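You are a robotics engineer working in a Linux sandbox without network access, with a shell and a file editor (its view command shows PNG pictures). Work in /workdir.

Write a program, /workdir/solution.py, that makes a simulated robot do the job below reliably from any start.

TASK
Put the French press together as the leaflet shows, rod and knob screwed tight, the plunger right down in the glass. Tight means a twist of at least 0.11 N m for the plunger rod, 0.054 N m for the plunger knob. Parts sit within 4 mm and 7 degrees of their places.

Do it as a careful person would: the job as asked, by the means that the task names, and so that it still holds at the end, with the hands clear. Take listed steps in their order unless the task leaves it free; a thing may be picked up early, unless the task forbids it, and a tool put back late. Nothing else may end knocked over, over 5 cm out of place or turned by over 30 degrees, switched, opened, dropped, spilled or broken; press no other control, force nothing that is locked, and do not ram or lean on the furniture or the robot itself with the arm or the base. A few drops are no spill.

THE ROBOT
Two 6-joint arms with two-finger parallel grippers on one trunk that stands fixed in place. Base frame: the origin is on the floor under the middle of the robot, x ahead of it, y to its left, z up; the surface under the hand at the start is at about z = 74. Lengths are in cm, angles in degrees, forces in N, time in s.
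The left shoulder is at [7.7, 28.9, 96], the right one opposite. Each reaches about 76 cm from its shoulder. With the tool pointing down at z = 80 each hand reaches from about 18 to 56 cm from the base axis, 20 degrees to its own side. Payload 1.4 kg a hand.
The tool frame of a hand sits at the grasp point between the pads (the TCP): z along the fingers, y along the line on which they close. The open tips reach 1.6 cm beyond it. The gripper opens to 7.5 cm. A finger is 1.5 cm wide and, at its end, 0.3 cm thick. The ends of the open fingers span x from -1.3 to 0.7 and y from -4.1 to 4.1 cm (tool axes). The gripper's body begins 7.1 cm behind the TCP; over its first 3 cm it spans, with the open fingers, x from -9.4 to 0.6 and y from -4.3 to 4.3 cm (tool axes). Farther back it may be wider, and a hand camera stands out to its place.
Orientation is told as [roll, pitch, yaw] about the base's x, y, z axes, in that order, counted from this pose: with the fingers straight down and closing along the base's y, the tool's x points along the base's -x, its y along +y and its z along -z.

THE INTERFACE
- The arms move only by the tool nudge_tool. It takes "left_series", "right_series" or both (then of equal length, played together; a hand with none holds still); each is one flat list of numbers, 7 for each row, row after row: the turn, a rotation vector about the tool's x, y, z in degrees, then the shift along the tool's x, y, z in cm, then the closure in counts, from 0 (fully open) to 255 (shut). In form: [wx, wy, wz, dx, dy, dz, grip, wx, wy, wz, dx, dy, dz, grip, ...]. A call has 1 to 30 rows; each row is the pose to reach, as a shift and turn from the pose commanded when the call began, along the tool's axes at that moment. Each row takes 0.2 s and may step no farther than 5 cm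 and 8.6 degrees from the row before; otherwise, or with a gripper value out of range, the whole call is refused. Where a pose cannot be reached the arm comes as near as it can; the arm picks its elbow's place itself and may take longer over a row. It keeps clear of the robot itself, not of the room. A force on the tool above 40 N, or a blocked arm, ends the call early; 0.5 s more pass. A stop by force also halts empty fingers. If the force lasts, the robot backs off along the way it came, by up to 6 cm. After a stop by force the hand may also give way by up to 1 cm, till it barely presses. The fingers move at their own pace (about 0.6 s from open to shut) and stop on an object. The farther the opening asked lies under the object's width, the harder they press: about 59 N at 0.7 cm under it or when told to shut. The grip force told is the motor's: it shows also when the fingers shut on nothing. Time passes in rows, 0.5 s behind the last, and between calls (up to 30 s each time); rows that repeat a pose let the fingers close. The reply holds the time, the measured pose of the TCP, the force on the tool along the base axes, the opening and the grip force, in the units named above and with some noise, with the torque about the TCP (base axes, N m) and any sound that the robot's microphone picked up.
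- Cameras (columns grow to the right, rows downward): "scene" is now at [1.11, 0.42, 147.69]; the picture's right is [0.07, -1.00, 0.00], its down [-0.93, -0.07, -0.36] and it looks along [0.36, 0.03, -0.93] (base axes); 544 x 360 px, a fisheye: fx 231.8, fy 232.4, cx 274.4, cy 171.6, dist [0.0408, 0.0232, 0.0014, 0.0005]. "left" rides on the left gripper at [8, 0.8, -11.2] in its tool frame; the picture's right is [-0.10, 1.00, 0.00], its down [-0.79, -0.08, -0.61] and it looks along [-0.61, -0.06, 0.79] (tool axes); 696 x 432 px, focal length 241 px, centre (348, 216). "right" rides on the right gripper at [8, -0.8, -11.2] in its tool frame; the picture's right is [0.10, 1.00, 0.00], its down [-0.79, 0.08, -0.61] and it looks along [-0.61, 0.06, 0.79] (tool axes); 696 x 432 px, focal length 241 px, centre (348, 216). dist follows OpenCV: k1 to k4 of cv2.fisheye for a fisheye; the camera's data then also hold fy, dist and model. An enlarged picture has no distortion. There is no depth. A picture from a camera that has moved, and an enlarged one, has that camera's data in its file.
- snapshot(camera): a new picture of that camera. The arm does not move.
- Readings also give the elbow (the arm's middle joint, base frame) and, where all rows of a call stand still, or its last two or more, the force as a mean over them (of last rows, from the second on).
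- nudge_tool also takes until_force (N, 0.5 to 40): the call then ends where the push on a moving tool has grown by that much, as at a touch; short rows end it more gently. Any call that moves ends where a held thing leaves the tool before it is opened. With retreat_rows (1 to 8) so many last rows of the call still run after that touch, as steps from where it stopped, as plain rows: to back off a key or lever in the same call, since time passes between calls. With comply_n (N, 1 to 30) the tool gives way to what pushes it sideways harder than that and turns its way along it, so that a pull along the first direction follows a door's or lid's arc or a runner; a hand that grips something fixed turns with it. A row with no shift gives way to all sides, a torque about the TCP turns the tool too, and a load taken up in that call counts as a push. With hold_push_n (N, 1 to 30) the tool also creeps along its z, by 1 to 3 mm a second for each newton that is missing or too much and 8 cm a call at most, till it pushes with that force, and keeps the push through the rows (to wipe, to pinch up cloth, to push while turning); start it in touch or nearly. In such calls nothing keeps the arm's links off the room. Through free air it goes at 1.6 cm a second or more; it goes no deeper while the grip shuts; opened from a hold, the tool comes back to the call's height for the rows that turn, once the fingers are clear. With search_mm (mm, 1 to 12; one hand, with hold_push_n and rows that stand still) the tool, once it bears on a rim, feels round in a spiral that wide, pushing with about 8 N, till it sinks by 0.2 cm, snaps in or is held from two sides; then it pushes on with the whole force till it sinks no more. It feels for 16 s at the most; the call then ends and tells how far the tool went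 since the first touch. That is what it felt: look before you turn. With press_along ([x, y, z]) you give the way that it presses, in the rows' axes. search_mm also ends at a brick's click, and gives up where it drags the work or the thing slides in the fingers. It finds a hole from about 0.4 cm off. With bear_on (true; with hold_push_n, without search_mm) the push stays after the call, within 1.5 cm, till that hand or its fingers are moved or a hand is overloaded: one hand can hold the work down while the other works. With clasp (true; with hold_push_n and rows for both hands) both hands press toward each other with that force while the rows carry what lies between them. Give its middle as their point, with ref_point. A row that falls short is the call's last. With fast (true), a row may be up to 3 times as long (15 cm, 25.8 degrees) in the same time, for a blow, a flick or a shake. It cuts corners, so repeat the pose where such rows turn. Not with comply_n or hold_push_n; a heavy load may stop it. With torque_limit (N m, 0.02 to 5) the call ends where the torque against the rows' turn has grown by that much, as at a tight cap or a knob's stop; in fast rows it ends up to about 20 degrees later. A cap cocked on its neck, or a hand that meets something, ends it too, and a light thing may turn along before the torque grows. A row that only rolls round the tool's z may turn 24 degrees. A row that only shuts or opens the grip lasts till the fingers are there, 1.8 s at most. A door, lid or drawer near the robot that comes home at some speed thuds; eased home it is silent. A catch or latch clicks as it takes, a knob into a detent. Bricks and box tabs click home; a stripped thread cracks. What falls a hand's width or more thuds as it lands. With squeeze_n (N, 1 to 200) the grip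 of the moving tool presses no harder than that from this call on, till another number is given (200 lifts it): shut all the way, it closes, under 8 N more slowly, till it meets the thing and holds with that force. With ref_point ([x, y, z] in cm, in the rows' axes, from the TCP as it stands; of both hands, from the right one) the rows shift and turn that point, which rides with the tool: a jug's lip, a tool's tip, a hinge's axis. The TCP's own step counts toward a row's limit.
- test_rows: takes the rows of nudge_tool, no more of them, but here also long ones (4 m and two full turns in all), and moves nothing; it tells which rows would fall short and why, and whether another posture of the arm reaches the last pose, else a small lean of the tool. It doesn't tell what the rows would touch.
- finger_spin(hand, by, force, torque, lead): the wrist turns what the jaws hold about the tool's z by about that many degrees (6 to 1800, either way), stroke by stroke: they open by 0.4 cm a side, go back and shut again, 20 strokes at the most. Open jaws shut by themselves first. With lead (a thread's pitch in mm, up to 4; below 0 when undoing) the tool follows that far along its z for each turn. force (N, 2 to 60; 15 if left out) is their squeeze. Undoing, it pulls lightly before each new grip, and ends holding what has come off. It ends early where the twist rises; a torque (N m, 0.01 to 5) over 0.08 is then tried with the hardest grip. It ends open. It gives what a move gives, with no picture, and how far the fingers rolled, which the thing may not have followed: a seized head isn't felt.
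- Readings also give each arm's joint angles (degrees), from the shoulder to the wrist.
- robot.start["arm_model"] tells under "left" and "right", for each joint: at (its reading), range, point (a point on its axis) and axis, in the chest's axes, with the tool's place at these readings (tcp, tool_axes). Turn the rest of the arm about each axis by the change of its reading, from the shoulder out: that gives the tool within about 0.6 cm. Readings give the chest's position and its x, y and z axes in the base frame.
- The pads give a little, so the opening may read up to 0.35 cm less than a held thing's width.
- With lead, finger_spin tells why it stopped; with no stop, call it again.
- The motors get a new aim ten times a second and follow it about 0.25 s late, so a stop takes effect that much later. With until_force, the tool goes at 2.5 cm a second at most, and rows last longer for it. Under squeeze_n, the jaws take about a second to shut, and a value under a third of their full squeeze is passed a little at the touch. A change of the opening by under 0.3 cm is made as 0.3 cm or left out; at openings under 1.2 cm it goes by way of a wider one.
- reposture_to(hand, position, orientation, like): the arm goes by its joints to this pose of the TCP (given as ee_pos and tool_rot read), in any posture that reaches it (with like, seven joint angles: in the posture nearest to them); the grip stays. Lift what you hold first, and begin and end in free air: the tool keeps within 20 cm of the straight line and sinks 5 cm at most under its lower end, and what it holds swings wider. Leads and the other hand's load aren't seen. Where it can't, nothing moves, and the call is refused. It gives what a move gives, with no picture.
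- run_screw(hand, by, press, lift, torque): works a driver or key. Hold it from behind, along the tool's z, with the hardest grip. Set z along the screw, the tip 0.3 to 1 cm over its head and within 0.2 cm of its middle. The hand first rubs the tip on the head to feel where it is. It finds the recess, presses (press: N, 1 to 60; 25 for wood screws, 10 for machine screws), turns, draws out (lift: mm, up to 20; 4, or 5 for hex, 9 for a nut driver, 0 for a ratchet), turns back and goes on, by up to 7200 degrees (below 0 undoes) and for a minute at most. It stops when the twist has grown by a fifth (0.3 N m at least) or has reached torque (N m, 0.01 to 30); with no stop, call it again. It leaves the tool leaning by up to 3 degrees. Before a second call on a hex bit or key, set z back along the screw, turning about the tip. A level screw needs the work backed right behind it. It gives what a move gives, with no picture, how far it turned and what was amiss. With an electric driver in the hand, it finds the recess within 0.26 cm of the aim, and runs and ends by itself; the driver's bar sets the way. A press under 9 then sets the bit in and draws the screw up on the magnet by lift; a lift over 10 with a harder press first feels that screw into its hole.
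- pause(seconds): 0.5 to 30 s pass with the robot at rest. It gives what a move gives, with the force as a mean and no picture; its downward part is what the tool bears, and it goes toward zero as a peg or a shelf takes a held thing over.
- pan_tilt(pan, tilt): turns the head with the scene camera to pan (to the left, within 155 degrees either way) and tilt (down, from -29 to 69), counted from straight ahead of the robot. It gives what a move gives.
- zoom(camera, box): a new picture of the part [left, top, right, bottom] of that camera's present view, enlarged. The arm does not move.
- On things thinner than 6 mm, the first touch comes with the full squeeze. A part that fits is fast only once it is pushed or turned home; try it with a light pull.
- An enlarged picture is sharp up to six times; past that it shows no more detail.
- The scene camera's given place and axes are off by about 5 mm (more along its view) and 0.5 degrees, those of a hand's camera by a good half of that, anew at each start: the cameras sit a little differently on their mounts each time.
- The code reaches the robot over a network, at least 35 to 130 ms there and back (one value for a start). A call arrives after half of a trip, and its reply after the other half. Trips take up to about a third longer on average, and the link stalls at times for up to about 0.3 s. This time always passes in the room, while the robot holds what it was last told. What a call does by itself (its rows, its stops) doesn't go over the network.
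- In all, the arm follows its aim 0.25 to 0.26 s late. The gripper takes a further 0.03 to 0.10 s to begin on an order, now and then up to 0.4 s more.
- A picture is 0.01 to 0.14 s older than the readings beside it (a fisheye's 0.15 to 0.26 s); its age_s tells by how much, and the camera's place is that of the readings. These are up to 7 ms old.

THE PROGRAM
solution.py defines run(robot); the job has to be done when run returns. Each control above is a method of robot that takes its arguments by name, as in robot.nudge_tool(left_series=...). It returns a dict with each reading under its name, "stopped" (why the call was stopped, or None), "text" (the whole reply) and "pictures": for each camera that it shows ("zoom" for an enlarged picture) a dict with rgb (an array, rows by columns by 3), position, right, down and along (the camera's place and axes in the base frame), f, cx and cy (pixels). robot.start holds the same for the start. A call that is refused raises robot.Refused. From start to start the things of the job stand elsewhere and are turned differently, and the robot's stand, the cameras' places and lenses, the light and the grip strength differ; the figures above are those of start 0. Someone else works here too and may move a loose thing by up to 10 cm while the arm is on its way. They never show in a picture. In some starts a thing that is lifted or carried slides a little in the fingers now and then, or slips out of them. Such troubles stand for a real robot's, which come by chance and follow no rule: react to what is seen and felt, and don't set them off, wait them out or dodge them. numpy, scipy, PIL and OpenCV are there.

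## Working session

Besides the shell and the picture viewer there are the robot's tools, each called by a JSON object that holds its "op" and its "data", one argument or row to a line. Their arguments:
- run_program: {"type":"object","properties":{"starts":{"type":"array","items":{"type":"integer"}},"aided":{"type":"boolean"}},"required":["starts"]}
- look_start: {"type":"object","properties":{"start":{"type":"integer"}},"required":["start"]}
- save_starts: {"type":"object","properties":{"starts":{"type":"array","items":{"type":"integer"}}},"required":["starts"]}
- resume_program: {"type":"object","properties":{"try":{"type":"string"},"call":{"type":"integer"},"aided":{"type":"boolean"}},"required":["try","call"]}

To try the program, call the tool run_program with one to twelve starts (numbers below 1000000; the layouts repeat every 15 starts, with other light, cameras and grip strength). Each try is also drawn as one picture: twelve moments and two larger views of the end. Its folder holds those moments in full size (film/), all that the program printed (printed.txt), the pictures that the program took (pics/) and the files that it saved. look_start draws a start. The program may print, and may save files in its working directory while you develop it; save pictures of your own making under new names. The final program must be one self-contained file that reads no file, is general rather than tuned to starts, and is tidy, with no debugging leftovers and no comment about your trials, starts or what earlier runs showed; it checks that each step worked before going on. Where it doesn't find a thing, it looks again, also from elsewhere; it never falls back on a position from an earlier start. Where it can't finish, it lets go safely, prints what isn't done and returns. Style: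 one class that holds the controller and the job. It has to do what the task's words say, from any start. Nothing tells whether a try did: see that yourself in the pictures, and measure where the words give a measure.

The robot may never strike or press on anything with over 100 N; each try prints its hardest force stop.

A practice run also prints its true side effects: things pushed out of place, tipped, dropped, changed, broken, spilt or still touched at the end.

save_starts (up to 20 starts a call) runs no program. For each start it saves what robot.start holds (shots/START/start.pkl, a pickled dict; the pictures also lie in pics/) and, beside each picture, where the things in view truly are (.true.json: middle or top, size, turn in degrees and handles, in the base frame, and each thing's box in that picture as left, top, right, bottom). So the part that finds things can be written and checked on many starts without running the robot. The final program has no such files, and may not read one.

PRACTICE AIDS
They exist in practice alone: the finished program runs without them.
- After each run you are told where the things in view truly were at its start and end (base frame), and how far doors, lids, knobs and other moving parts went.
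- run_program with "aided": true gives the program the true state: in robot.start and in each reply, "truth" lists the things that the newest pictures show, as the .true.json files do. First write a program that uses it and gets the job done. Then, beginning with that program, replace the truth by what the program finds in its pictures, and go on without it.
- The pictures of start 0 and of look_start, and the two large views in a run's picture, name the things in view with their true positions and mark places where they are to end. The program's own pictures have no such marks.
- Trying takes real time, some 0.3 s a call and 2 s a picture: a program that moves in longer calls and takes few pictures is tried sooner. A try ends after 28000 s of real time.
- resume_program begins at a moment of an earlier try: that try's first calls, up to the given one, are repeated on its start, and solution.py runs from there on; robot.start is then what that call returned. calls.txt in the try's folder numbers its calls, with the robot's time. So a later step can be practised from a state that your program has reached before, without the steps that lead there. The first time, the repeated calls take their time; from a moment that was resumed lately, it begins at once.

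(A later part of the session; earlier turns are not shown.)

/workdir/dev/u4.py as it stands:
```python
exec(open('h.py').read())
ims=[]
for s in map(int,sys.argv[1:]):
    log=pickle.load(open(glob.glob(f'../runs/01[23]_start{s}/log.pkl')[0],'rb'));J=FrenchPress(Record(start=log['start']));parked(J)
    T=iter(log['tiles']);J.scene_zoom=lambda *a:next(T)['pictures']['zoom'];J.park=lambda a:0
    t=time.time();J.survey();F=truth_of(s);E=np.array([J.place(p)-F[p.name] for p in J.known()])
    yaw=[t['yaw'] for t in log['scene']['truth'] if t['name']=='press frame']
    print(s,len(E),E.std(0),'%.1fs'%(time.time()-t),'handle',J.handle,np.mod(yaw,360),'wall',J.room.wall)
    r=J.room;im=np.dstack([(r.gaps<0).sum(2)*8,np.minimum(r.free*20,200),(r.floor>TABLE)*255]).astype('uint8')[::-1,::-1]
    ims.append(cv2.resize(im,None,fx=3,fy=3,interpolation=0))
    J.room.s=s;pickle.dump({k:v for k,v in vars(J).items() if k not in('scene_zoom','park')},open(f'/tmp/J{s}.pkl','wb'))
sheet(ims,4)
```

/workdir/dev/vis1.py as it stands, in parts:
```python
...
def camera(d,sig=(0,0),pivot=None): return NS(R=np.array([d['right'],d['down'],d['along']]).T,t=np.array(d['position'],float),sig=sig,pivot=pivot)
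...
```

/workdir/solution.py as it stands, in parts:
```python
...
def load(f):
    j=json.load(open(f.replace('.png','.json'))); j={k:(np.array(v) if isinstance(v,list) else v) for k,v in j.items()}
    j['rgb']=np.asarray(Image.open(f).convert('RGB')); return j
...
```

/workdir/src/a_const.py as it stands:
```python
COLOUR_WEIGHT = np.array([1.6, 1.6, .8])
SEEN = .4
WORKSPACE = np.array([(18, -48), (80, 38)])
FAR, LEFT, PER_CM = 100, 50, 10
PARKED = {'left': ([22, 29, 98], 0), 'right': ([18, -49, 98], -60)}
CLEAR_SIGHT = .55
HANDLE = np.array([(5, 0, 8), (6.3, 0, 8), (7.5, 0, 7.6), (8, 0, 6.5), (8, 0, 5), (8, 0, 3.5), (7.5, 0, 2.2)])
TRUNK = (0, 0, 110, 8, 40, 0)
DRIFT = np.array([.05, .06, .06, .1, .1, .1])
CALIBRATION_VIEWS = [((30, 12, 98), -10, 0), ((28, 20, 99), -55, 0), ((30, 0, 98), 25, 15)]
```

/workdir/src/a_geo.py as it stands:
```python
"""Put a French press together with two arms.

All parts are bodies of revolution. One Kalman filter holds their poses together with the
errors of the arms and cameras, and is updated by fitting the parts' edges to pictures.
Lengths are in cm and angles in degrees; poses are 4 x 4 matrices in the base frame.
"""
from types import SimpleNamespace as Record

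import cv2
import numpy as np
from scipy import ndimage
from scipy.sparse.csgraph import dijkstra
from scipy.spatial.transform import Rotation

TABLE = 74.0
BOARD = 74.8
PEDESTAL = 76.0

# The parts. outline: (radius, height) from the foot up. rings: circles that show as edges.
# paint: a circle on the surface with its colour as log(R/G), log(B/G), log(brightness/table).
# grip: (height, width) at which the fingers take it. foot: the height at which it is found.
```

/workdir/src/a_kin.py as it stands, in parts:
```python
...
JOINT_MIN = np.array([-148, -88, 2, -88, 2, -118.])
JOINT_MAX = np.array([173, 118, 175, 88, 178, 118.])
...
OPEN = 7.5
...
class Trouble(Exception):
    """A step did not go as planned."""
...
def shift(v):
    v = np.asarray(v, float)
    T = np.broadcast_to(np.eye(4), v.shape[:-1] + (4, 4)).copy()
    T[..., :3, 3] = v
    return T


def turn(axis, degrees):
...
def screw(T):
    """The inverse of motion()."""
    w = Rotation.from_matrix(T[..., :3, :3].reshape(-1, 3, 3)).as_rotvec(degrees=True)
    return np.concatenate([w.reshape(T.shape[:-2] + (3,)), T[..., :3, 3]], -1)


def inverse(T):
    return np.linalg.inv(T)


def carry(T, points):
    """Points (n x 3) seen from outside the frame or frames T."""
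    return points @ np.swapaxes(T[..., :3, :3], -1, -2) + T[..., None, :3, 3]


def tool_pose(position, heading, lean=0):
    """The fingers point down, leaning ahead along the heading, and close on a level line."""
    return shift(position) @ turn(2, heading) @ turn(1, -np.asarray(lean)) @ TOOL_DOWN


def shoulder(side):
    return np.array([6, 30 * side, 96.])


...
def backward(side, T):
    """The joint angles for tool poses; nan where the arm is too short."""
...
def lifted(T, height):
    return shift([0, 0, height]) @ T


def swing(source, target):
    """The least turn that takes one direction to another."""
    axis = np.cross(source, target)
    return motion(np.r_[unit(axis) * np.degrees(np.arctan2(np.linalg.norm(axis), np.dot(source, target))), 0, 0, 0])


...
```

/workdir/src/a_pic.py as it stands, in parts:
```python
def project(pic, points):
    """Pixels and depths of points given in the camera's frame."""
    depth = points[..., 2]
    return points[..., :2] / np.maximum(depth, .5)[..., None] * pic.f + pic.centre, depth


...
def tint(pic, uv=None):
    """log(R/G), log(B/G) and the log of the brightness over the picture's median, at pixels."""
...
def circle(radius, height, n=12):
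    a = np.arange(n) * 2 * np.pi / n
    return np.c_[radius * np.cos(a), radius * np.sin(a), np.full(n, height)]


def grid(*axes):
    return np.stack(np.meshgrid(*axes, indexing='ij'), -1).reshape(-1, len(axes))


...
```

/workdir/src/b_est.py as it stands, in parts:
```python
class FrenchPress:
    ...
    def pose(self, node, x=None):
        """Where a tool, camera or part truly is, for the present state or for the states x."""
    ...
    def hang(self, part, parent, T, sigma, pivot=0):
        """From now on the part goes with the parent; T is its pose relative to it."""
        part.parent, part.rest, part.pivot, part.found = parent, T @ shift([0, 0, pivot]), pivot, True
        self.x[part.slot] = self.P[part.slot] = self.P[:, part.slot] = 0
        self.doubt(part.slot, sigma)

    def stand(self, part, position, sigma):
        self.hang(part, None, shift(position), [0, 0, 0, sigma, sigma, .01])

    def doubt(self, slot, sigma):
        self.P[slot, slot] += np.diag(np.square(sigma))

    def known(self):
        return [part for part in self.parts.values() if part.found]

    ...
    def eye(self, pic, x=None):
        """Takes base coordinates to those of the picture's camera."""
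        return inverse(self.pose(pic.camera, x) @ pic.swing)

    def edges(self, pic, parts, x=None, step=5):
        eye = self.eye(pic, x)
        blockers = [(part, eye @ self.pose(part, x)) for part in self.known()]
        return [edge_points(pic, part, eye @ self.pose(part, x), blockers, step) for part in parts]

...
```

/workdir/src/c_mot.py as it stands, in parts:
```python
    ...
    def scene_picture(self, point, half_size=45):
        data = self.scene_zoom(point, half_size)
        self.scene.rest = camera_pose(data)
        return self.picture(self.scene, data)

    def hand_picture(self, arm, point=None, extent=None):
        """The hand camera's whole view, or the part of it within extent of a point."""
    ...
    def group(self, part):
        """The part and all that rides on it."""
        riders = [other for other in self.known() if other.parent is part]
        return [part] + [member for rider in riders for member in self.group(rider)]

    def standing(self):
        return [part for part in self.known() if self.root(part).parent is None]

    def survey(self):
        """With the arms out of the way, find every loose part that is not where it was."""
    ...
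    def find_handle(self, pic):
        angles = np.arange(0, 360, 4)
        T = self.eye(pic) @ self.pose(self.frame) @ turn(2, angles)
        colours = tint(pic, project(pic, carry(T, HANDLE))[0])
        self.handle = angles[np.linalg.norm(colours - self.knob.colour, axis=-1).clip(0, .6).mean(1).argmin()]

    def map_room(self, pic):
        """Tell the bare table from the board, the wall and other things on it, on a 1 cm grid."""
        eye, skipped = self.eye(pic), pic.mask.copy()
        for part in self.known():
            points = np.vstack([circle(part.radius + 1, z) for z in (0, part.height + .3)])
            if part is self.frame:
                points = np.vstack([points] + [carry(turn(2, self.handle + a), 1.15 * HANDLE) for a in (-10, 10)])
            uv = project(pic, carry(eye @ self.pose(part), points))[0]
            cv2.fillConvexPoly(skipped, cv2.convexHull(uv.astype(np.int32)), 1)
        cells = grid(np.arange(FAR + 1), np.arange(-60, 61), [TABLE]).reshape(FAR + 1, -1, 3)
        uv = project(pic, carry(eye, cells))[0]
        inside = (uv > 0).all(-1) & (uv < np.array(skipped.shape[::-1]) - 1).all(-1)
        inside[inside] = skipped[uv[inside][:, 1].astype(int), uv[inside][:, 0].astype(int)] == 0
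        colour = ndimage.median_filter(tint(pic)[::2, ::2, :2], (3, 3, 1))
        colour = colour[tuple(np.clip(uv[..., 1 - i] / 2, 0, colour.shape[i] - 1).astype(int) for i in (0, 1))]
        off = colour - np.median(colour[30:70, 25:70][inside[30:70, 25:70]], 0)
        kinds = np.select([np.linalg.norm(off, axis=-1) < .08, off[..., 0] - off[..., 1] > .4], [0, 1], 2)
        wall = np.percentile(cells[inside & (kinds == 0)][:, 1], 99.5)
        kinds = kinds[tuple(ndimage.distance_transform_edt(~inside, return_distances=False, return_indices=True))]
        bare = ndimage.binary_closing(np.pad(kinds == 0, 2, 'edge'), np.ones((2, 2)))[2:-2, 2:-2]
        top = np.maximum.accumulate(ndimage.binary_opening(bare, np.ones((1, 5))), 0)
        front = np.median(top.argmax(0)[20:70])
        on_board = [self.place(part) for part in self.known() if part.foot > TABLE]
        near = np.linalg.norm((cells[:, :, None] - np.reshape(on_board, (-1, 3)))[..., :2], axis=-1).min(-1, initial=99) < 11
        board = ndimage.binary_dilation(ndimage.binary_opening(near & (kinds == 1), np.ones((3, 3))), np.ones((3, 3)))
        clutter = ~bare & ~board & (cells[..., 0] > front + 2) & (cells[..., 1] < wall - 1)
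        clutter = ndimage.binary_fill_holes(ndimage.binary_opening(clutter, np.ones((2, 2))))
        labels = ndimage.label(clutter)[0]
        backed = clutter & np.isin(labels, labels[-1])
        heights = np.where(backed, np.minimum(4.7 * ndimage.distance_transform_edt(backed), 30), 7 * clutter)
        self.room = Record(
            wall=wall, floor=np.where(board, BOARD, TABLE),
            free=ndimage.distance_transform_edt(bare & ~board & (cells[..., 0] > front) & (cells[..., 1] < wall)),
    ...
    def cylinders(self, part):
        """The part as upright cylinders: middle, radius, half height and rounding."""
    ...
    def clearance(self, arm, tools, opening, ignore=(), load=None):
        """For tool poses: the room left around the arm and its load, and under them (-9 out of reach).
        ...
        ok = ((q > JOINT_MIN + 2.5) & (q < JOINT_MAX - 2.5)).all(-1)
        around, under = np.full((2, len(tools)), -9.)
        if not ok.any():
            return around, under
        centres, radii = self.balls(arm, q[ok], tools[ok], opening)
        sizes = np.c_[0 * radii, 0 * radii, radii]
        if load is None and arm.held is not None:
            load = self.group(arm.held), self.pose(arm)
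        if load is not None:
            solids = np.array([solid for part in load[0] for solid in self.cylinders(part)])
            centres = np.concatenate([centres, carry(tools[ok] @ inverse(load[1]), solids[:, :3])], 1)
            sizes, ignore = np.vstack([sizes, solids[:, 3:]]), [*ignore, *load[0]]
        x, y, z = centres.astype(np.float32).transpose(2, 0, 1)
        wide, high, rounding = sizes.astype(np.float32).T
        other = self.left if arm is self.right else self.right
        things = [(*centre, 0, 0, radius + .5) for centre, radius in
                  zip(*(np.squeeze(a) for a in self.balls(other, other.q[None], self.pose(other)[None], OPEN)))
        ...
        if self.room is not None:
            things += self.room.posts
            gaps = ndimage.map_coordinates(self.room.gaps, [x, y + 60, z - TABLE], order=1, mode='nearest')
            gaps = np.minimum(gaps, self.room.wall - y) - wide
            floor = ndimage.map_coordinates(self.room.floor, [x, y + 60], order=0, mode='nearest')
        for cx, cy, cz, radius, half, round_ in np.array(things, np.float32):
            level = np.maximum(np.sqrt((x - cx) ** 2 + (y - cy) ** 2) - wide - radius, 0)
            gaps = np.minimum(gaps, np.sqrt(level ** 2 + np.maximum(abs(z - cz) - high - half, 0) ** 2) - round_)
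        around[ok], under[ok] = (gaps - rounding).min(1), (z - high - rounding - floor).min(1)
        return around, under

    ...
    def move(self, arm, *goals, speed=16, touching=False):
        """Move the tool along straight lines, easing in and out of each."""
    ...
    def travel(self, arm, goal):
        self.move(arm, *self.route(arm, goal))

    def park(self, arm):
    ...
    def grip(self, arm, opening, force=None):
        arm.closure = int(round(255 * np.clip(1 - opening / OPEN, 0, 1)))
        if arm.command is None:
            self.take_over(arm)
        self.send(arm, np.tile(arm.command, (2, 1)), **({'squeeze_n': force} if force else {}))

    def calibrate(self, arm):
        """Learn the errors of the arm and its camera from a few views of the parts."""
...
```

View /tmp/a.png

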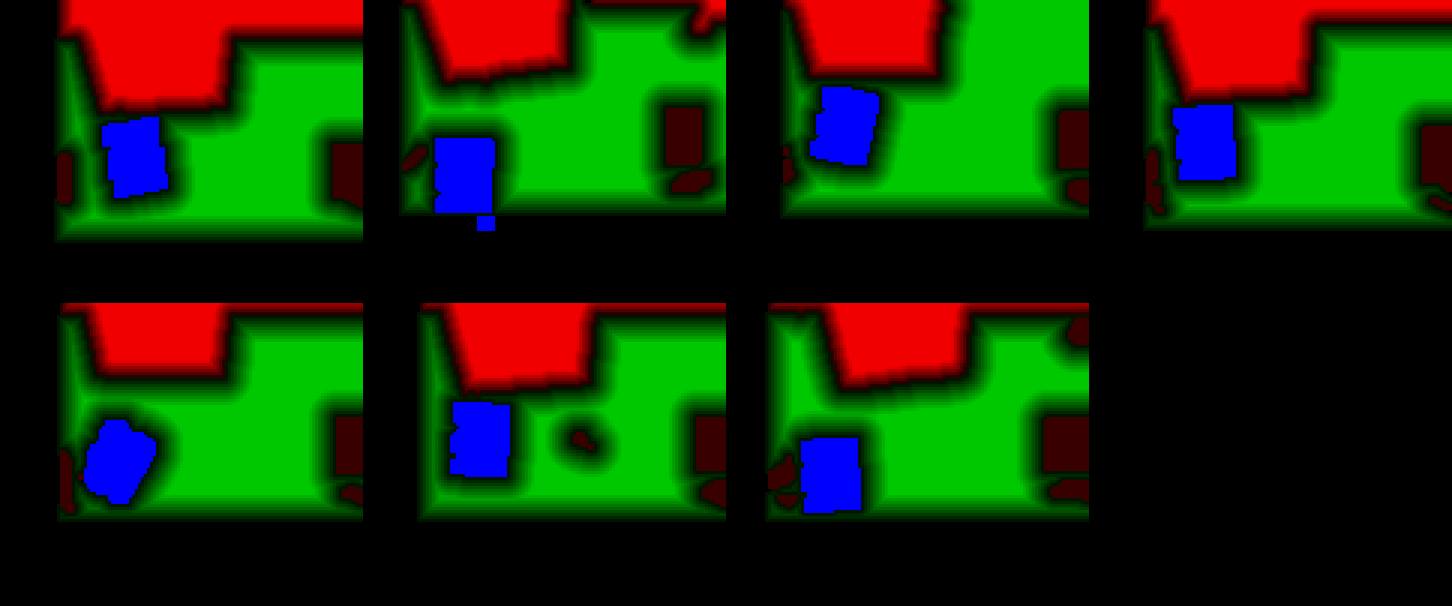

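```bash
cd /workdir/src; python3 - <<'EOF'
s=open('c_mot.py').read()
s=s.replace("""        colours = tint(pic, project(pic, carry(T, HANDLE))[0])
        self.handle = angles[np.linalg.norm(colours - self.knob.colour, axis=-1).clip(0, .6).mean(1).argmin()]
""","""        colours = np.array([tint(pic, project(pic, carry(T, HANDLE + [0, y, 0]))[0]) for y in (0, -1.5, 1.5)])
        unlike = np.linalg.norm(colours - self.knob.colour, axis=-1).clip(0, .6).mean(-1)
        self.handle = angles[np.argmin(unlike[0] - .35 * (unlike[1] + unlike[2]))]
""")
s=s.replace("eye, skipped = self.eye(pic), pic.mask.copy()","eye, skipped = self.eye(pic), cv2.dilate(pic.mask, np.ones((11 * PER_CM, 11 * PER_CM)))")
s=s.replace("""        on_board = [""","""        on_board = [""").replace("near & (kinds == 1)","near & (kinds == 1) & (cells[..., 0] > front)")
s=s.replace("""        wall = np.percentile(cells[inside & (kinds == 0)][:, 1], 99.5)
""","""        wall = np.percentile(cells[inside & (kinds == 0)][:, 1], 99.7)
""")
s=s.replace("(z - high - rounding - floor).min(1)","(z - high - rounding - (rounding > .9) - floor).min(1)")
open('c_mot.py','w').write(s)
s=open('a_parts.py').read()
import re
it=iter(['(1.5, .6, .6)','(-.35, 1.05, 5.8)','(-.35, 1.05, 5.8)','(-.35, 1.05, 5.8)','(-.3, 1, 5.8)','(12.8, 0, .6)','(1.7, 1.2, 1.6)','(1.95, 1.2, 2.2)','(.15, 1.15, 1.56)','(.9, .5, 2.66)','(10.2, 0, 6.5)','(7, .5, 7.1)'])
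s=re.sub(r'grip=\([^)]*\)',lambda m:'grip='+next(it),s);open('a_parts.py','w').write(s)
s=open('a_geo.py').read()
s=s.replace("# grip: (height, width) at which the fingers take it. foot: the height at which it is found.","# grip: the height of the fingertips, how far along the tool its axis lies, and its width there.\n# foot: the height at which it is found.");open('a_geo.py','w').write(s)
EOF
cat > d_job.py <<'EOF'

    # ---- Handling parts

    def hold(self, part, lean):
        """The tool's pose in the frame of a part that it grips with this lean."""
        tips, depth, _ = part.grip
        height = tips + (1.6 - depth) * np.cos(np.radians(lean)) + .4 * np.sin(np.radians(lean))
        return tool_pose([0, 0, height], 0, lean) @ shift([.05, 0, -depth])

    def best_turn(self, arm, hold, position, rises, opening, ignore):
        """The best way round for the hand on a part at a position and above it: merit and tool pose."""
        spins = np.arange(0, 360, 7.5)
        tools = shift(position + np.outer(rises, [0, 0, 1]))[:, None] @ turn(2, spins) @ hold
        around, under = self.clearance(arm, tools.reshape(-1, 4, 4), opening, ignore, load=False)
        room = np.where(under > -.1, around, -9).reshape(len(rises), -1).min(0)
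        q = np.nan_to_num(backward(arm.side, tools) - self.x[arm.zeros])
        cramp = np.maximum(12 - np.minimum(q - JOINT_MIN, JOINT_MAX - q), 0).sum(-1).max(0)
        merit = np.minimum(room, 3) + np.minimum(room, 1.3) - .12 * cramp - .006 * abs(q[0, :, 5])
        merit[room < .5] = -np.inf
        return merit.max(), tools[0, merit.argmax()]

    def choose_grip(self, part, leans, target=None, rises=(0, 4), beside=()):
        """The arm and tool pose to take the part with, so that it can also be brought to the target."""
        best, opening = (-np.inf, None, None), min(part.grip[2] + 1.8, OPEN)
        for arm in self.arms:
            for lean in leans:
                hold, ignore = self.hold(part, lean), self.group(self.root(part))
                merit, tool = self.best_turn(arm, hold, self.place(part), (0, 2, 4.5), opening, ignore)
                if target is not None and merit > -np.inf:
                    merit += self.best_turn(arm, hold, target, rises, opening, [*ignore, *beside])[0]
                merit -= .07 * abs(lean - leans[0])
                if merit > best[0]:
                    best = merit, arm, tool
        return best[1:]

    def look(self, arm, part):
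        """Update all from the hand's camera, and insist on the part being where it should."""
        pic = self.hand_picture(arm)
        scores = self.observe(pic, self.standing())
        if scores[part.name] <= SEEN:
            raise Trouble('the %s is not where it was' % part.name)
        return pic

    def pick(self, arm, part, tool, force):
        """Take the part, with the tool coming down to about this pose."""
        relative = inverse(shift(self.place(part))) @ tool
        for other in self.arms:
            if other is not arm:
                self.park(other)
        self.grip(arm, min(part.grip[2] + 1.8, OPEN))
        self.travel(arm, lifted(tool, 4.5))
        self.look(arm, part)
        self.move(arm, lifted(shift(self.place(part)) @ relative, 1.5), speed=8)
        self.look(arm, part)
        tool = shift(self.place(part)) @ relative
        self.move(arm, tool, speed=5)
        self.settle(arm, tool, tolerance=.08, height_tolerance=.1)
        self.grip(arm, 0, force)
        if abs(arm.opening - part.grip[2]) > .45:
            raise Trouble('the fingers did not close on the %s' % part.name)
        tool, root = self.pose(arm), self.root(part)
        height = tool[2, 3] - self.place(root)[2]
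        T = shift(self.place(root)) @ turn(2, np.degrees(np.arctan2(-tool[0, 1], tool[1, 1])))
        T = inverse(tool) @ T
        T[1, 3] -= (T @ [0, 0, height, 1])[1]
        self.hang(root, arm, T, [.7, 1, 0, .12, .04, .08], height)
        arm.held = root

    def release(self, arm, opening):
        self.grip(arm, opening)
        arm.held = None

    def carry_to(self, arm, position, rises, beside=()):
        """Bring the held part upright to the highest of the rises over the position."""
        hold = inverse(self.pose(arm.held)) @ self.pose(arm)
        merit, tool = self.best_turn(arm, hold, position, rises, min(arm.opening + 1.5, OPEN),
                                     [*self.group(arm.held), *beside])
        if merit == -np.inf:
            raise Trouble('the %s cannot be brought to its place' % arm.held.name)
        self.travel(arm, lifted(tool, rises[-1] - rises[0]))

    def aligned(self, arm, target, level=True):
        """The tool pose that puts the held part's foot on the target's origin and, if asked, its axis."""
        now = self.pose(arm.held)
        turning = swing(now[:3, 2], target[:3, 2]) if level else np.eye(4)
        return shift(target[:3, 3]) @ turning @ shift(-now[:3, 3]) @ self.pose(arm)

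    def see_load(self, arm):
        """Look at the standing parts and at how the load sits in the fingers."""
        pic = self.hand_picture(arm)
        self.observe(pic, self.standing())
        self.doubt(arm.held.slot, [.3, .6, 0, .05, .01, .05])
        scores = self.observe(pic, self.group(arm.held))
        if np.nanmax([0, *scores.values()]) <= SEEN:
            raise Trouble('the %s has slipped' % arm.held.name)

    def put_down(self, arm, position):
        part = arm.held
        self.carry_to(arm, position, (0, 3))
        self.see_load(arm)
        self.move(arm, self.aligned(arm, shift(position + [0, 0, .6])), speed=6)
        self.move(arm, self.aligned(arm, shift(position - [0, 0, .1]), False), speed=2, touching=True)
        place = np.r_[self.place(part)[:2], position[2]]
        self.release(arm, min(arm.opening + 1.8, OPEN))
        self.stand(part, place, .3)
        self.move(arm, lifted(self.pose(arm), 4.5), speed=10)
        self.look(arm, part)

    def free_spot(self, part, merit):
        """The free place on the table for which merit(places) and the room around are best."""
        places = grid(np.arange(20, 60.), np.arange(-40, 31.), [TABLE])
        edge = self.room.free[places[:, 0].astype(int), places[:, 1].astype(int) + 60]
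        others = [other for other in self.standing() if self.root(other) is not part]
        x, y, z, radius, half, _ = np.array([solid for other in others for solid in self.cylinders(other)]).T
        gaps = np.hypot(places[:, :1] - x, places[:, 1:2] - y) - radius
        low = np.minimum(edge, gaps.min(1)) - part.radius
        tall = gaps[:, z + half > TABLE + 6].min(1, initial=99)
        score = merit(places) + np.minimum(low, 5) + .5 * np.minimum(tall, 14) - 20 * (low < 1.2)
        return places[score.argmax()]

    # ---- The job

    def set_out_cross(self):
        """Put the cross plate where both hands can work on it with their fingers pointing down."""
        def in_reach(places):
            reach = np.max([np.linalg.norm(places[:, :2] - shoulder(side)[:2], axis=1) for side in (1, -1)], 0)
            return -.2 * np.maximum(reach - 38, 0) - .8 * np.maximum(reach - 45, 0)

        spot = self.free_spot(self.cross, in_reach)
        if np.linalg.norm(spot - self.place(self.cross)) < 2:
            return
        arm, tool = self.choose_grip(self.cross, LEANS, spot)
        self.pick(arm, self.cross, tool, 25)
        self.move(arm, lifted(self.pose(arm), 3), speed=8)
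        self.put_down(arm, spot)

    def line_up(self, arm, peg, gap):
        """Hold the part's foot exactly over the peg's tip, looking on the way down."""
        part = arm.held
        for height, level in ((1.5, True), (gap + .35, False)):
            self.move(arm, self.aligned(arm, self.pose(peg) @ shift([0, 0, peg.height + height]), level), speed=5)
            foot = self.place(part)
            self.doubt(part.slot, [.1, .3, 0, .02, .01, .02])
            for pic in self.hand_picture(arm, foot, 5), self.scene_picture(foot):
                scores = self.observe(pic, self.known())
            self.settle(arm, self.aligned(arm, self.pose(peg) @ shift([0, 0, peg.height + height]), False),
                        (inverse(self.pose(arm)) @ self.pose(part))[:3, 3], .06, .3)
        goal = self.aligned(arm, self.pose(peg) @ shift([0, 0, peg.height + gap]), False)
        self.move(arm, goal, speed=2)
        self.settle(arm, goal, (inverse(self.pose(arm)) @ self.pose(part))[:3, 3])

    def stack(self, part, height):
        """Slip a filter disc over the stud; height is that of its place above the cross plate's foot."""
        seat = self.place(self.cross) + [0, 0, height]
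        rises = (0, self.cross.height - height + 3.5)
        arm, tool = self.choose_grip(part, LEANS, seat, rises, self.group(self.cross))
        self.pick(arm, part, tool, 15)
        self.move(arm, lifted(self.pose(arm), 3), speed=6)
        self.carry_to(arm, seat, rises, self.group(self.cross))
        self.see_load(arm)
        self.line_up(arm, self.cross, .2)
        drop = self.place(part)[2] - seat[2] + part.grip[0] - .15
        goal = lifted(self.pose(arm), -drop)
        self.move(arm, goal, speed=2, touching=True)
        print('short', self.pose(arm)[:3, 3] - goal[:3, 3], arm.force)
        self.release(arm, OPEN)
        self.hang(part, self.cross, shift([0, 0, height]), [.3, .3, 0, .04, .04, .03])
        self.doubt(self.cross.slot, [0, 0, 0, .1, .1, 0])
        self.move(arm, lifted(self.pose(arm), 6), speed=10)
        self.look(arm, part)

    def prepare(self):
        self.robot.pan_tilt(pan=-6, tilt=58)
        self.view = self.robot.snapshot(camera='scene')['pictures']['scene']
        self.survey()
        for arm in self.arms:
            self.calibrate(arm)

    def steps(self):
        return [self.prepare, self.set_out_cross, lambda: self.stack(self.silver, .8), lambda: self.stack(self.red, 1.2),
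                lambda: self.stack(self.gold, 1.6), lambda: self.stack(self.spiral, 2)]
EOF
sed -i 's/^        if load is not None:$/        if load:/' c_mot.py
echo "LEANS = (0, 8, 16, 24, 32, 40)" >> a_const.py
cat > ../dev/hook.py <<'EOF'


import pickle, time, os, traceback, copy
np.set_printoptions(precision=2,suppress=True,linewidth=170)
class Tap:
    def __init__(s,r): s.r=r;s.start=r.start;s.Refused=r.Refused;s.n=0;s.truth={};s.last=r.start;s.pics=0
    def __getattr__(s,k):
        def f(**a):
            o=getattr(s.r,k)(**a);s.n+=1
            if 'left_ee_pos' in o: s.last=o
            if o.get('truth'): s.truth.update({t['name']:t for t in o['truth']})
            return o
        return f
LOG=open('log.txt','w',buffering=1)
def log(*a): print(*a,file=LOG)
_print=print
def print(*a,**k):
    if 'file' in k: _print(*a,**k)
    else: _print(*a,**k);_print('>>',*a,file=LOG)
def overlay(J,pic):
    im=(255*(pic.rgb/255.)**.65).astype('uint8')
    for e in J.edges(pic,J.known(),step=7):
        for u,v in e.uv: cv2.circle(im,(int(u*16),int(v*16)),8,(0,255,255),-1,cv2.LINE_AA,4)
    return im
def sn(n): return n.split()[1][:3] if n.split()[0] in('plunger','press','guide','splash','copper') else n[:3]
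class Dev(FrenchPress):
    k=0
    def state(s): return {k:v for k,v in vars(s).items() if k not in('robot',)}
    def observe(s,pic,parts):
        if not parts or parts[0].name=='fingers': return super().observe(pic,parts)
        s.k+=1;before=[s.pose(a) for a in s.arms];held=[a for a in s.arms if a.held is not None]
        rel=[inverse(s.pose(a))@s.pose(a.held) for a in held]
        if SAVE:
            st={k:v for k,v in s.state().items() if k not in('room','view')};c=pic.cache;im=pic.image;pic.cache={};pic.image=None
            pickle.dump((st,pic,parts),open('o%03d.pkl'%s.k,'wb'));pic.cache=c;pic.image=im
        sc=super().observe(pic,parts);a=s.left if pic.camera.name=='left' else s.right
        d=screw(inverse(before[a is s.right])@s.pose(a))
        log('  o%d c%d %s f%d'%(s.k,s.robot.n,pic.camera.name[0],pic.f),' '.join('%s%02d'%(sn(n),v*100) for n,v in sc.items() if v==v),'| %.1f %.2f'%(np.linalg.norm(d[:3]),np.linalg.norm(d[3:])),
            *['held %s'%screw(inverse(r)@inverse(s.pose(h))@s.pose(h.held))[[0,1,3,4,5]] for h,r in zip(held,rel)])
        cv2.imwrite('v%03d.jpg'%s.k,overlay(s,pic)[...,::-1],[1,88])
        return sc
    def settle(s,arm,goal,point=(0,0,0),*a,**k):
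        n=s.robot.n;m=lambda:((goal-s.pose(arm))@np.r_[point,1])[:3];m0=m();super().settle(arm,goal,point,*a,**k);log('  settle',m0,'->',m(),s.robot.n-n)
    def pick(s,arm,part,tool,*a,**k):
        log(' pick',arm.name,part.name,'lean %.0f'%np.degrees(np.arccos(-tool[2,2])),'q',backward(arm.side,tool).round(0));super().pick(arm,part,tool,*a,**k);log('  width',arm.opening,s.robot.last[arm.name+'_grip_force'])
    def route(s,arm,goal):
        t=time.time();r=super().route(arm,goal);log('  route',arm.name[0],len(r),goal[:3,3].round(0),'%.1fs'%(time.time()-t));return r
def run(robot):
    robot=Tap(robot);J=Dev(robot);first=0
    if RESUME:
        vars(J).update(pickle.load(open(RESUME,'rb')));first=int(RESUME[-6:-4]);robot.n=J.calls
    for i,step in enumerate(J.steps()):
        if i<first: continue
        if i>LAST: break
        J.calls=robot.n;pickle.dump(J.state(),open('s%02d.pkl'%i,'wb'));log('STEP',i,'call',robot.n,'t',robot.last.get('clock'))
        try: J.attempt(step) if hasattr(J,'attempt') else step()
        except Exception: log(traceback.format_exc());print('failed at step',i,traceback.format_exc().splitlines()[-1]);break
        if robot.truth: log('  err',' '.join('%s%s'%(sn(p.name),(J.pose(p)@[0,0,p.height/2,1])[:3]-robot.truth[p.name]['centre']) for p in J.group(J.root(J.cross))[-2:]))
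EOF
cat > ../dev/mk.sh <<'EOF'
#!/bin/bash
# mk.sh LAST [RESUME] [SAVE]
cd /workdir/src; cat a_geo.py a_parts.py a_const.py a_kin.py a_pic.py b_est.py c_mot.py d_job.py ../dev/hook.py > ../solution.py
echo "LAST=${1:-99};RESUME='${2}';SAVE=${3:-1}" >> ../solution.py; python3 -m py_compile ../solution.py
EOF
chmod +x ../dev/mk.sh; cd ../dev; ./mk.sh; python3 u4.py 0 1 2 3 4 5 7; df -h /workdir | tail -1
```

```text
0 12 [0.05 0.05 0.  ] 3.7s handle 224 [222.] wall 43.0
1 12 [0.14 0.15 0.  ] 3.6s handle 24 [28.] wall 49.0
2 12 [0.05 0.05 0.  ] 3.6s handle 132 [126.] wall 43.0
3 12 [0.17 0.1  0.  ] 3.6s handle 220 [216.] wall 43.0
4 12 [0.13 0.08 0.  ] 3.6s handle 68 [74.] wall 42.0
5 12 [0.05 0.03 0.  ] 3.5s handle 332 [262.] wall 43.0
7 12 [0.2 0.1 0. ] 3.6s handle 204 [203.] wall 48.0
/dev/vda        252G  1.9G   80G   3% /
```

```bash
cd /workdir && wc -l src/*.py dev/hook.py && cat src/a_geo.py src/a_parts.py src/a_const.py src/a_kin.py
```

```text
   11 src/a_const.py
   22 src/a_geo.py
  161 src/a_kin.py
   50 src/a_parts.py
  152 src/a_pic.py
  275 src/b_est.py
  301 src/c_mot.py
  181 src/d_job.py
   58 dev/hook.py
 1211 total
"""Put a French press together with two arms.

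All parts are bodies of revolution. One Kalman filter holds their poses together with the
errors of the arms and cameras, and is updated by fitting the parts' edges to pictures.
Lengths are in cm and angles in degrees; poses are 4 x 4 matrices in the base frame.
"""
from types import SimpleNamespace as Record

import cv2
import numpy as np
from scipy import ndimage
from scipy.sparse.csgraph import dijkstra
from scipy.spatial.transform import Rotation

TABLE = 74.0
BOARD = 74.8
PEDESTAL = 76.0

# The parts. outline: (radius, height) from the foot up. rings: circles that show as edges.
# paint: a circle on the surface with its colour as log(R/G), log(B/G), log(brightness/table).
# grip: the height of the fingertips, how far along the tool its axis lies, and its width there.
# foot: the height at which it is found.
PARTS = {
    'cross plate': dict(
        outline=[(2.89, 0), (2.89, .75), (2.84, .8), (.3, .8), (.3, 3.47), (.17, 3.6)],
        rings=[(2.89, 0), (2.89, .75), (2.6, .8), (.75, .8), (.17, 3.6)],
        paint=(2.75, .8), colour=(.08, -.15, .27), grip=(1.5, .6, .6), foot=TABLE),
    'silver mesh': dict(
        outline=[(2.89, 0), (2.89, .35), (2.84, .4)],
        rings=[(2.89, .05), (2.89, .35), (2.6, .4), (.65, .35), (.35, .4)],
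        paint=(1.7, .3), colour=(.11, -.13, .38), grip=(-.35, 1.05, 5.8), foot=PEDESTAL),
    'red spacer': dict(
        outline=[(2.89, 0), (2.89, .35), (2.84, .4)],
        rings=[(2.89, .05), (2.89, .35), (2.4, .4), (.7, .4), (.35, .4)],
        paint=(2.65, .4), colour=(1.11, -.23, -.25), grip=(-.35, 1.05, 5.8), foot=PEDESTAL),
    'gold mesh': dict(
        outline=[(2.89, 0), (2.89, .35), (2.84, .4)],
        rings=[(2.89, .05), (2.89, .35), (2.6, .4), (.65, .35), (.35, .4)],
        paint=(1.7, .3), colour=(.28, -.72, .14), grip=(-.35, 1.05, 5.8), foot=PEDESTAL),
    'spiral plate': dict(
        outline=[(2.89, 0), (2.89, .55), (2.84, .6)],
        rings=[(2.89, .05), (2.89, .55), (2.3, .6), (1.05, .6), (.35, .6)],
        paint=(2.6, .6), colour=(.11, -.12, -.12), grip=(-.3, 1, 5.8), foot=PEDESTAL),
    'plunger rod': dict(
        outline=[(.8, 0), (.8, 2.15), (.3, 2.5), (.3, 16.57), (.17, 16.7)],
        rings=[(.8, 0), (.8, 1.4), (.8, 2.15), (.17, 16.7)],
        paint=(.55, 2.3), colour=(.14, -.18, .18), grip=(12.8, 0, .6), foot=BOARD),
    'splash guard': dict(
        outline=[(2.9, 0), (2.9, 1.2), (3.29, 1.2), (3.29, 1.45), (.8, 1.5), (.8, 2.35), (.75, 2.4)],
        rings=[(3.29, 1.45), (.8, 1.5), (.8, 2.35), (.34, 2.4)],
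        paint=(2.3, 1.5), colour=(.11, -.1, -.56), grip=(1.7, 1.2, 1.6), foot=TABLE),
    'copper lid': dict(
        outline=[(3.24, 0), (3.24, .6), (2.4, 1.5), (1.1, 1.8), (1.1, 2.65), (1.05, 2.7)],
        rings=[(3.24, 0), (3.24, .6), (1.1, 1.8), (1.1, 2.65), (.34, 2.7)],
        paint=(2.3, 1.5), colour=(.57, -.56, -.16), grip=(1.95, 1.2, 2.2), foot=TABLE),
    'guide bush': dict(
        outline=[(.78, 0), (.78, .85), (.73, .9)],
        rings=[(.78, 0), (.78, .85), (.34, .9)],
        paint=(.56, .9), colour=(.08, -.13, .77), grip=(.15, 1.15, 1.56), foot=TABLE),
    'plunger knob': dict(
        outline=[(.85, 0), (.85, 1.4), (1.33, 1.6), (1.33, 2.4), (1.2, 2.65), (.5, 3)],
        rings=[(.85, 0), (1.33, 1.6), (1.33, 2.4)],
        paint=(.8, 2.8), colour=(.11, -.1, -.65), grip=(.9, .5, 2.66), foot=TABLE),
    'glass beaker': dict(
        outline=[(3.25, 0), (3.25, 12.2)],
        rings=[(3.25, 12.2), (3.05, 12.2), (3.2, .2)],
        paint=(1.5, .3), colour=(.01, -.18, 0), grip=(10.2, 0, 6.5), foot=TABLE),
    'press frame': dict(
        outline=[(3.55, 0), (3.55, 1.9), (0, 1.9), (0, 7.4), (3.55, 7.4), (3.55, 8.8)],
        rings=[(3.55, 0), (3.55, 1.9), (3.55, 7.4), (3.55, 8.8), (3.35, 8.8)],
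        paint=(3.45, 8.8), colour=(.49, -.45, -.13), grip=(7, .5, 7.1), foot=TABLE),
}
COLOUR_WEIGHT = np.array([1.6, 1.6, .8])
SEEN = .4
WORKSPACE = np.array([(18, -48), (80, 38)])
FAR, LEFT, PER_CM = 100, 50, 10
PARKED = {'left': ([22, 29, 98], 0), 'right': ([18, -49, 98], -60)}
CLEAR_SIGHT = .55
HANDLE = np.array([(5, 0, 8), (6.3, 0, 8), (7.5, 0, 7.6), (8, 0, 6.5), (8, 0, 5), (8, 0, 3.5), (7.5, 0, 2.2)])
TRUNK = (0, 0, 110, 8, 40, 0)
DRIFT = np.array([.05, .06, .06, .1, .1, .1])
CALIBRATION_VIEWS = [((30, 12, 98), -10, 0), ((28, 20, 99), -55, 0), ((30, 0, 98), 25, 15)]
LEANS = (0, 8, 16, 24, 32, 40)

# The arms: link lengths, joint ranges and how far each joint trails its command.
UPPER_ARM, FOREARM, WRIST = 26.4, np.array([24.5, 0, 6.0]), 7.4
WRIST_TO_TCP = np.array([4.4, 0, 16.63])
JOINT_MIN = np.array([-148, -88, 2, -88, 2, -118.])
JOINT_MAX = np.array([173, 118, 175, 88, 178, 118.])
FRICTION_LAG = np.array([.23, .7, .4, .22, .33, .28])
BACKLASH = np.array([.15, .06, .01, .02, .04, .05])
TOOL_DOWN = np.diag([-1., 1, -1, 1])
OPEN = 7.5

# One finger in the tool frame, y counted from its pad: straight edges and corners of its hull.
FINGER_EDGES = np.array([[(-1.79, 0, 0), (-3.45, 0, -2.6)], [(.7, .23, 1.2), (.8, .45, -.5)],
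                         [(.8, .53, -1.2), (.8, 1.65, -3.9)]])
FINGER_HULL = np.array([(-.5, 0, 1.6), (.5, 0, 1.6), (.5, .25, 1.6), (.8, .5, -1), (1.1, 2.5, -5.8),
                        (1.6, 2.6, -7.1), (1.6, 0, -7.1), (-7, 0, -7.1), (-7, 1.5, -7.1)])


class Trouble(Exception):
    """A step did not go as planned."""


def unit(v):
    return v / (np.linalg.norm(v, axis=-1, keepdims=True) + 1e-12)


def shift(v):
    v = np.asarray(v, float)
    T = np.broadcast_to(np.eye(4), v.shape[:-1] + (4, 4)).copy()
    T[..., :3, 3] = v
    return T


def turn(axis, degrees):
    a = np.radians(degrees)
    T = shift(np.zeros(np.shape(a) + (3,)))
    i, j = (axis + 1) % 3, (axis + 2) % 3
    T[..., i, i] = T[..., j, j] = np.cos(a)
    T[..., j, i], T[..., i, j] = np.sin(a), -np.sin(a)
    return T


def motion(v):
    """The pose for a rotation vector and a shift, six numbers in a row."""
    v = np.asarray(v, float)
    T = shift(v[..., 3:])
    R = Rotation.from_rotvec(v[..., :3].reshape(-1, 3), degrees=True).as_matrix()
    T[..., :3, :3] = R.reshape(v.shape[:-1] + (3, 3))
    return T


def screw(T):
    """The inverse of motion()."""
    w = Rotation.from_matrix(T[..., :3, :3].reshape(-1, 3, 3)).as_rotvec(degrees=True)
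    return np.concatenate([w.reshape(T.shape[:-2] + (3,)), T[..., :3, 3]], -1)


def inverse(T):
    return np.linalg.inv(T)


def carry(T, points):
    """Points (n x 3) seen from outside the frame or frames T."""
    return points @ np.swapaxes(T[..., :3, :3], -1, -2) + T[..., None, :3, 3]


def tool_pose(position, heading, lean=0):
    """The fingers point down, leaning ahead along the heading, and close on a level line."""
    return shift(position) @ turn(2, heading) @ turn(1, -np.asarray(lean)) @ TOOL_DOWN


def shoulder(side):
    return np.array([6, 30 * side, 96.])


def forward(side, q):
    """The tool's pose at the joint angles q, and points along the arm."""
    T = shift(shoulder(side)) @ turn(2, -side * q[..., 0]) @ shift([2, 0, 0])
    joints = [T]
    for axis, angle, link in ((1, q[..., 1], [0, 0, UPPER_ARM]), (1, q[..., 2] - 90, FOREARM),
                              (1, q[..., 3] - 90, [0, 0, -WRIST])):
        joints.append(joints[-1] @ turn(axis, angle) @ shift(link))
    joints.append(joints[-1] @ shift([4.5, 0, 0]))
    tool = joints[3] @ turn(0, side * (q[..., 4] - 90)) @ turn(2, side * q[..., 5]) @ TOOL_DOWN
    return tool @ shift(WRIST_TO_TCP), np.stack([T[..., :3, 3] for T in joints], -2)


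def backward(side, T):
    """The joint angles for tool poses; nan where the arm is too short."""
    wrist = T[..., :3, 3] - T[..., :3, :3] @ WRIST_TO_TCP - shoulder(side)
    azimuth = np.degrees(np.arctan2(wrist[..., 1], wrist[..., 0]))
    R = turn(2, -azimuth) @ T @ TOOL_DOWN
    pitch = np.arctan2(R[..., 0, 2], R[..., 2, 2])
    R = turn(1, -np.degrees(pitch)) @ R
    out = np.hypot(wrist[..., 0], wrist[..., 1]) + WRIST * np.sin(pitch) - 2
    up = wrist[..., 2] + WRIST * np.cos(pitch)
    fore = np.linalg.norm(FOREARM)
    cosine = (out ** 2 + up ** 2 - UPPER_ARM ** 2 - fore ** 2) / (2 * UPPER_ARM * fore)
    bend = np.arccos(np.where(abs(cosine) < .985, cosine, np.nan))
    upper = np.arctan2(out, up) - np.arctan2(fore * np.sin(bend), UPPER_ARM + fore * np.cos(bend))
    elbow = bend - np.arctan2(FOREARM[0], FOREARM[2])
    q = np.stack([-side * np.radians(azimuth), upper, elbow, pitch - upper - elbow,
                  side * np.arctan2(-R[..., 1, 2], R[..., 2, 2]),
                  side * np.arctan2(-R[..., 0, 1], R[..., 0, 0])], -1)
    return np.degrees(q) + [0, 0, 90, 90, 90, 0]


def gravity_torque(side, q):
    """Roughly what each joint bears of the arm's weight, in N m."""
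    tool, joints = forward(side, q[..., None, :] + np.vstack([np.zeros(6), .01 * np.eye(6)]))
    energy = joints[..., 2] @ [.6, 1.1, .9, 0, .4] + .9 * (tool @ [-4, 0, -9, 1])[..., 2]
    return .0981 * (energy[..., :1] - energy[..., 1:]) / np.radians(.01)


def hand_balls(side, opening):
    """Balls (x, y, z, radius) in the tool frame that fill the fingers, gripper and camera."""
    balls = []
    for z, back, front, r in ((1.35, -.2, .15, .25), (.7, -.8, .2, .3), (-.2, -1.5, .2, .4),
                              (-1.4, -2.2, .1, .55), (-2.8, -3, 0, .75), (-4.3, -4.3, -.2, 1),
                              (-6.1, -8.2, -.4, 1.3)):
        for x in np.linspace(back, front, int((front - back) / (1.8 * r)) + 2):
            balls += [(x, s * (opening / 2 + r - .05), z, r) for s in (-1, 1)]
    balls += [(x, y, -8.7, 1.8) for x in np.linspace(-7.9, -.8, 4) for y in np.linspace(-3.4, 3.4, 4)]
    balls += [(-4.4, 0, -12, 3.3), (-4.4, 0, -16, 3.5), (8.6, .85 * side, -12.1, 2.1)]
    return np.array(balls + [(x, .6 * side, -12.2, 1) for x in np.arange(0, 7, 1.5)])


def link_balls(side, q):
    """Centres and radii of balls that fill the arm's links."""
    joints = forward(side, q)[1]
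    along = [.3, .55, .8, 1, 1.2, 1.4, 1.6, 1.8, 2, 3, 4]
    blend = np.array([np.interp(along, range(5), row) for row in np.eye(5)]).T
    return blend @ joints, np.array([5, 5, 5, 5, 5.5, 5, 4.5, 4.5, 4.5, 4, 4])


def between(start, end, fractions):
    """Poses on the straight way from one pose to another."""
    k = np.asarray(fractions)[:, None]
    T = start @ motion(k * screw(inverse(start) @ end) * [1, 1, 1, 0, 0, 0])
    T[:, :3, 3] = start[:3, 3] + k * (end[:3, 3] - start[:3, 3])
    return T


def distance(start, end):
    """The length of a move, with 3 degrees counting as 1 cm."""
    move = screw(inverse(start) @ end)
    return np.maximum(np.linalg.norm(move[..., :3], axis=-1) / 3, np.linalg.norm(move[..., 3:], axis=-1))


def lifted(T, height):
    return shift([0, 0, height]) @ T


def swing(source, target):
    """The least turn that takes one direction to another."""
    axis = np.cross(source, target)
    return motion(np.r_[unit(axis) * np.degrees(np.arctan2(np.linalg.norm(axis), np.dot(source, target))), 0, 0, 0])


def tilt(T):
    return np.degrees(np.arccos(np.clip(T[2, 2], -1, 1)))
```

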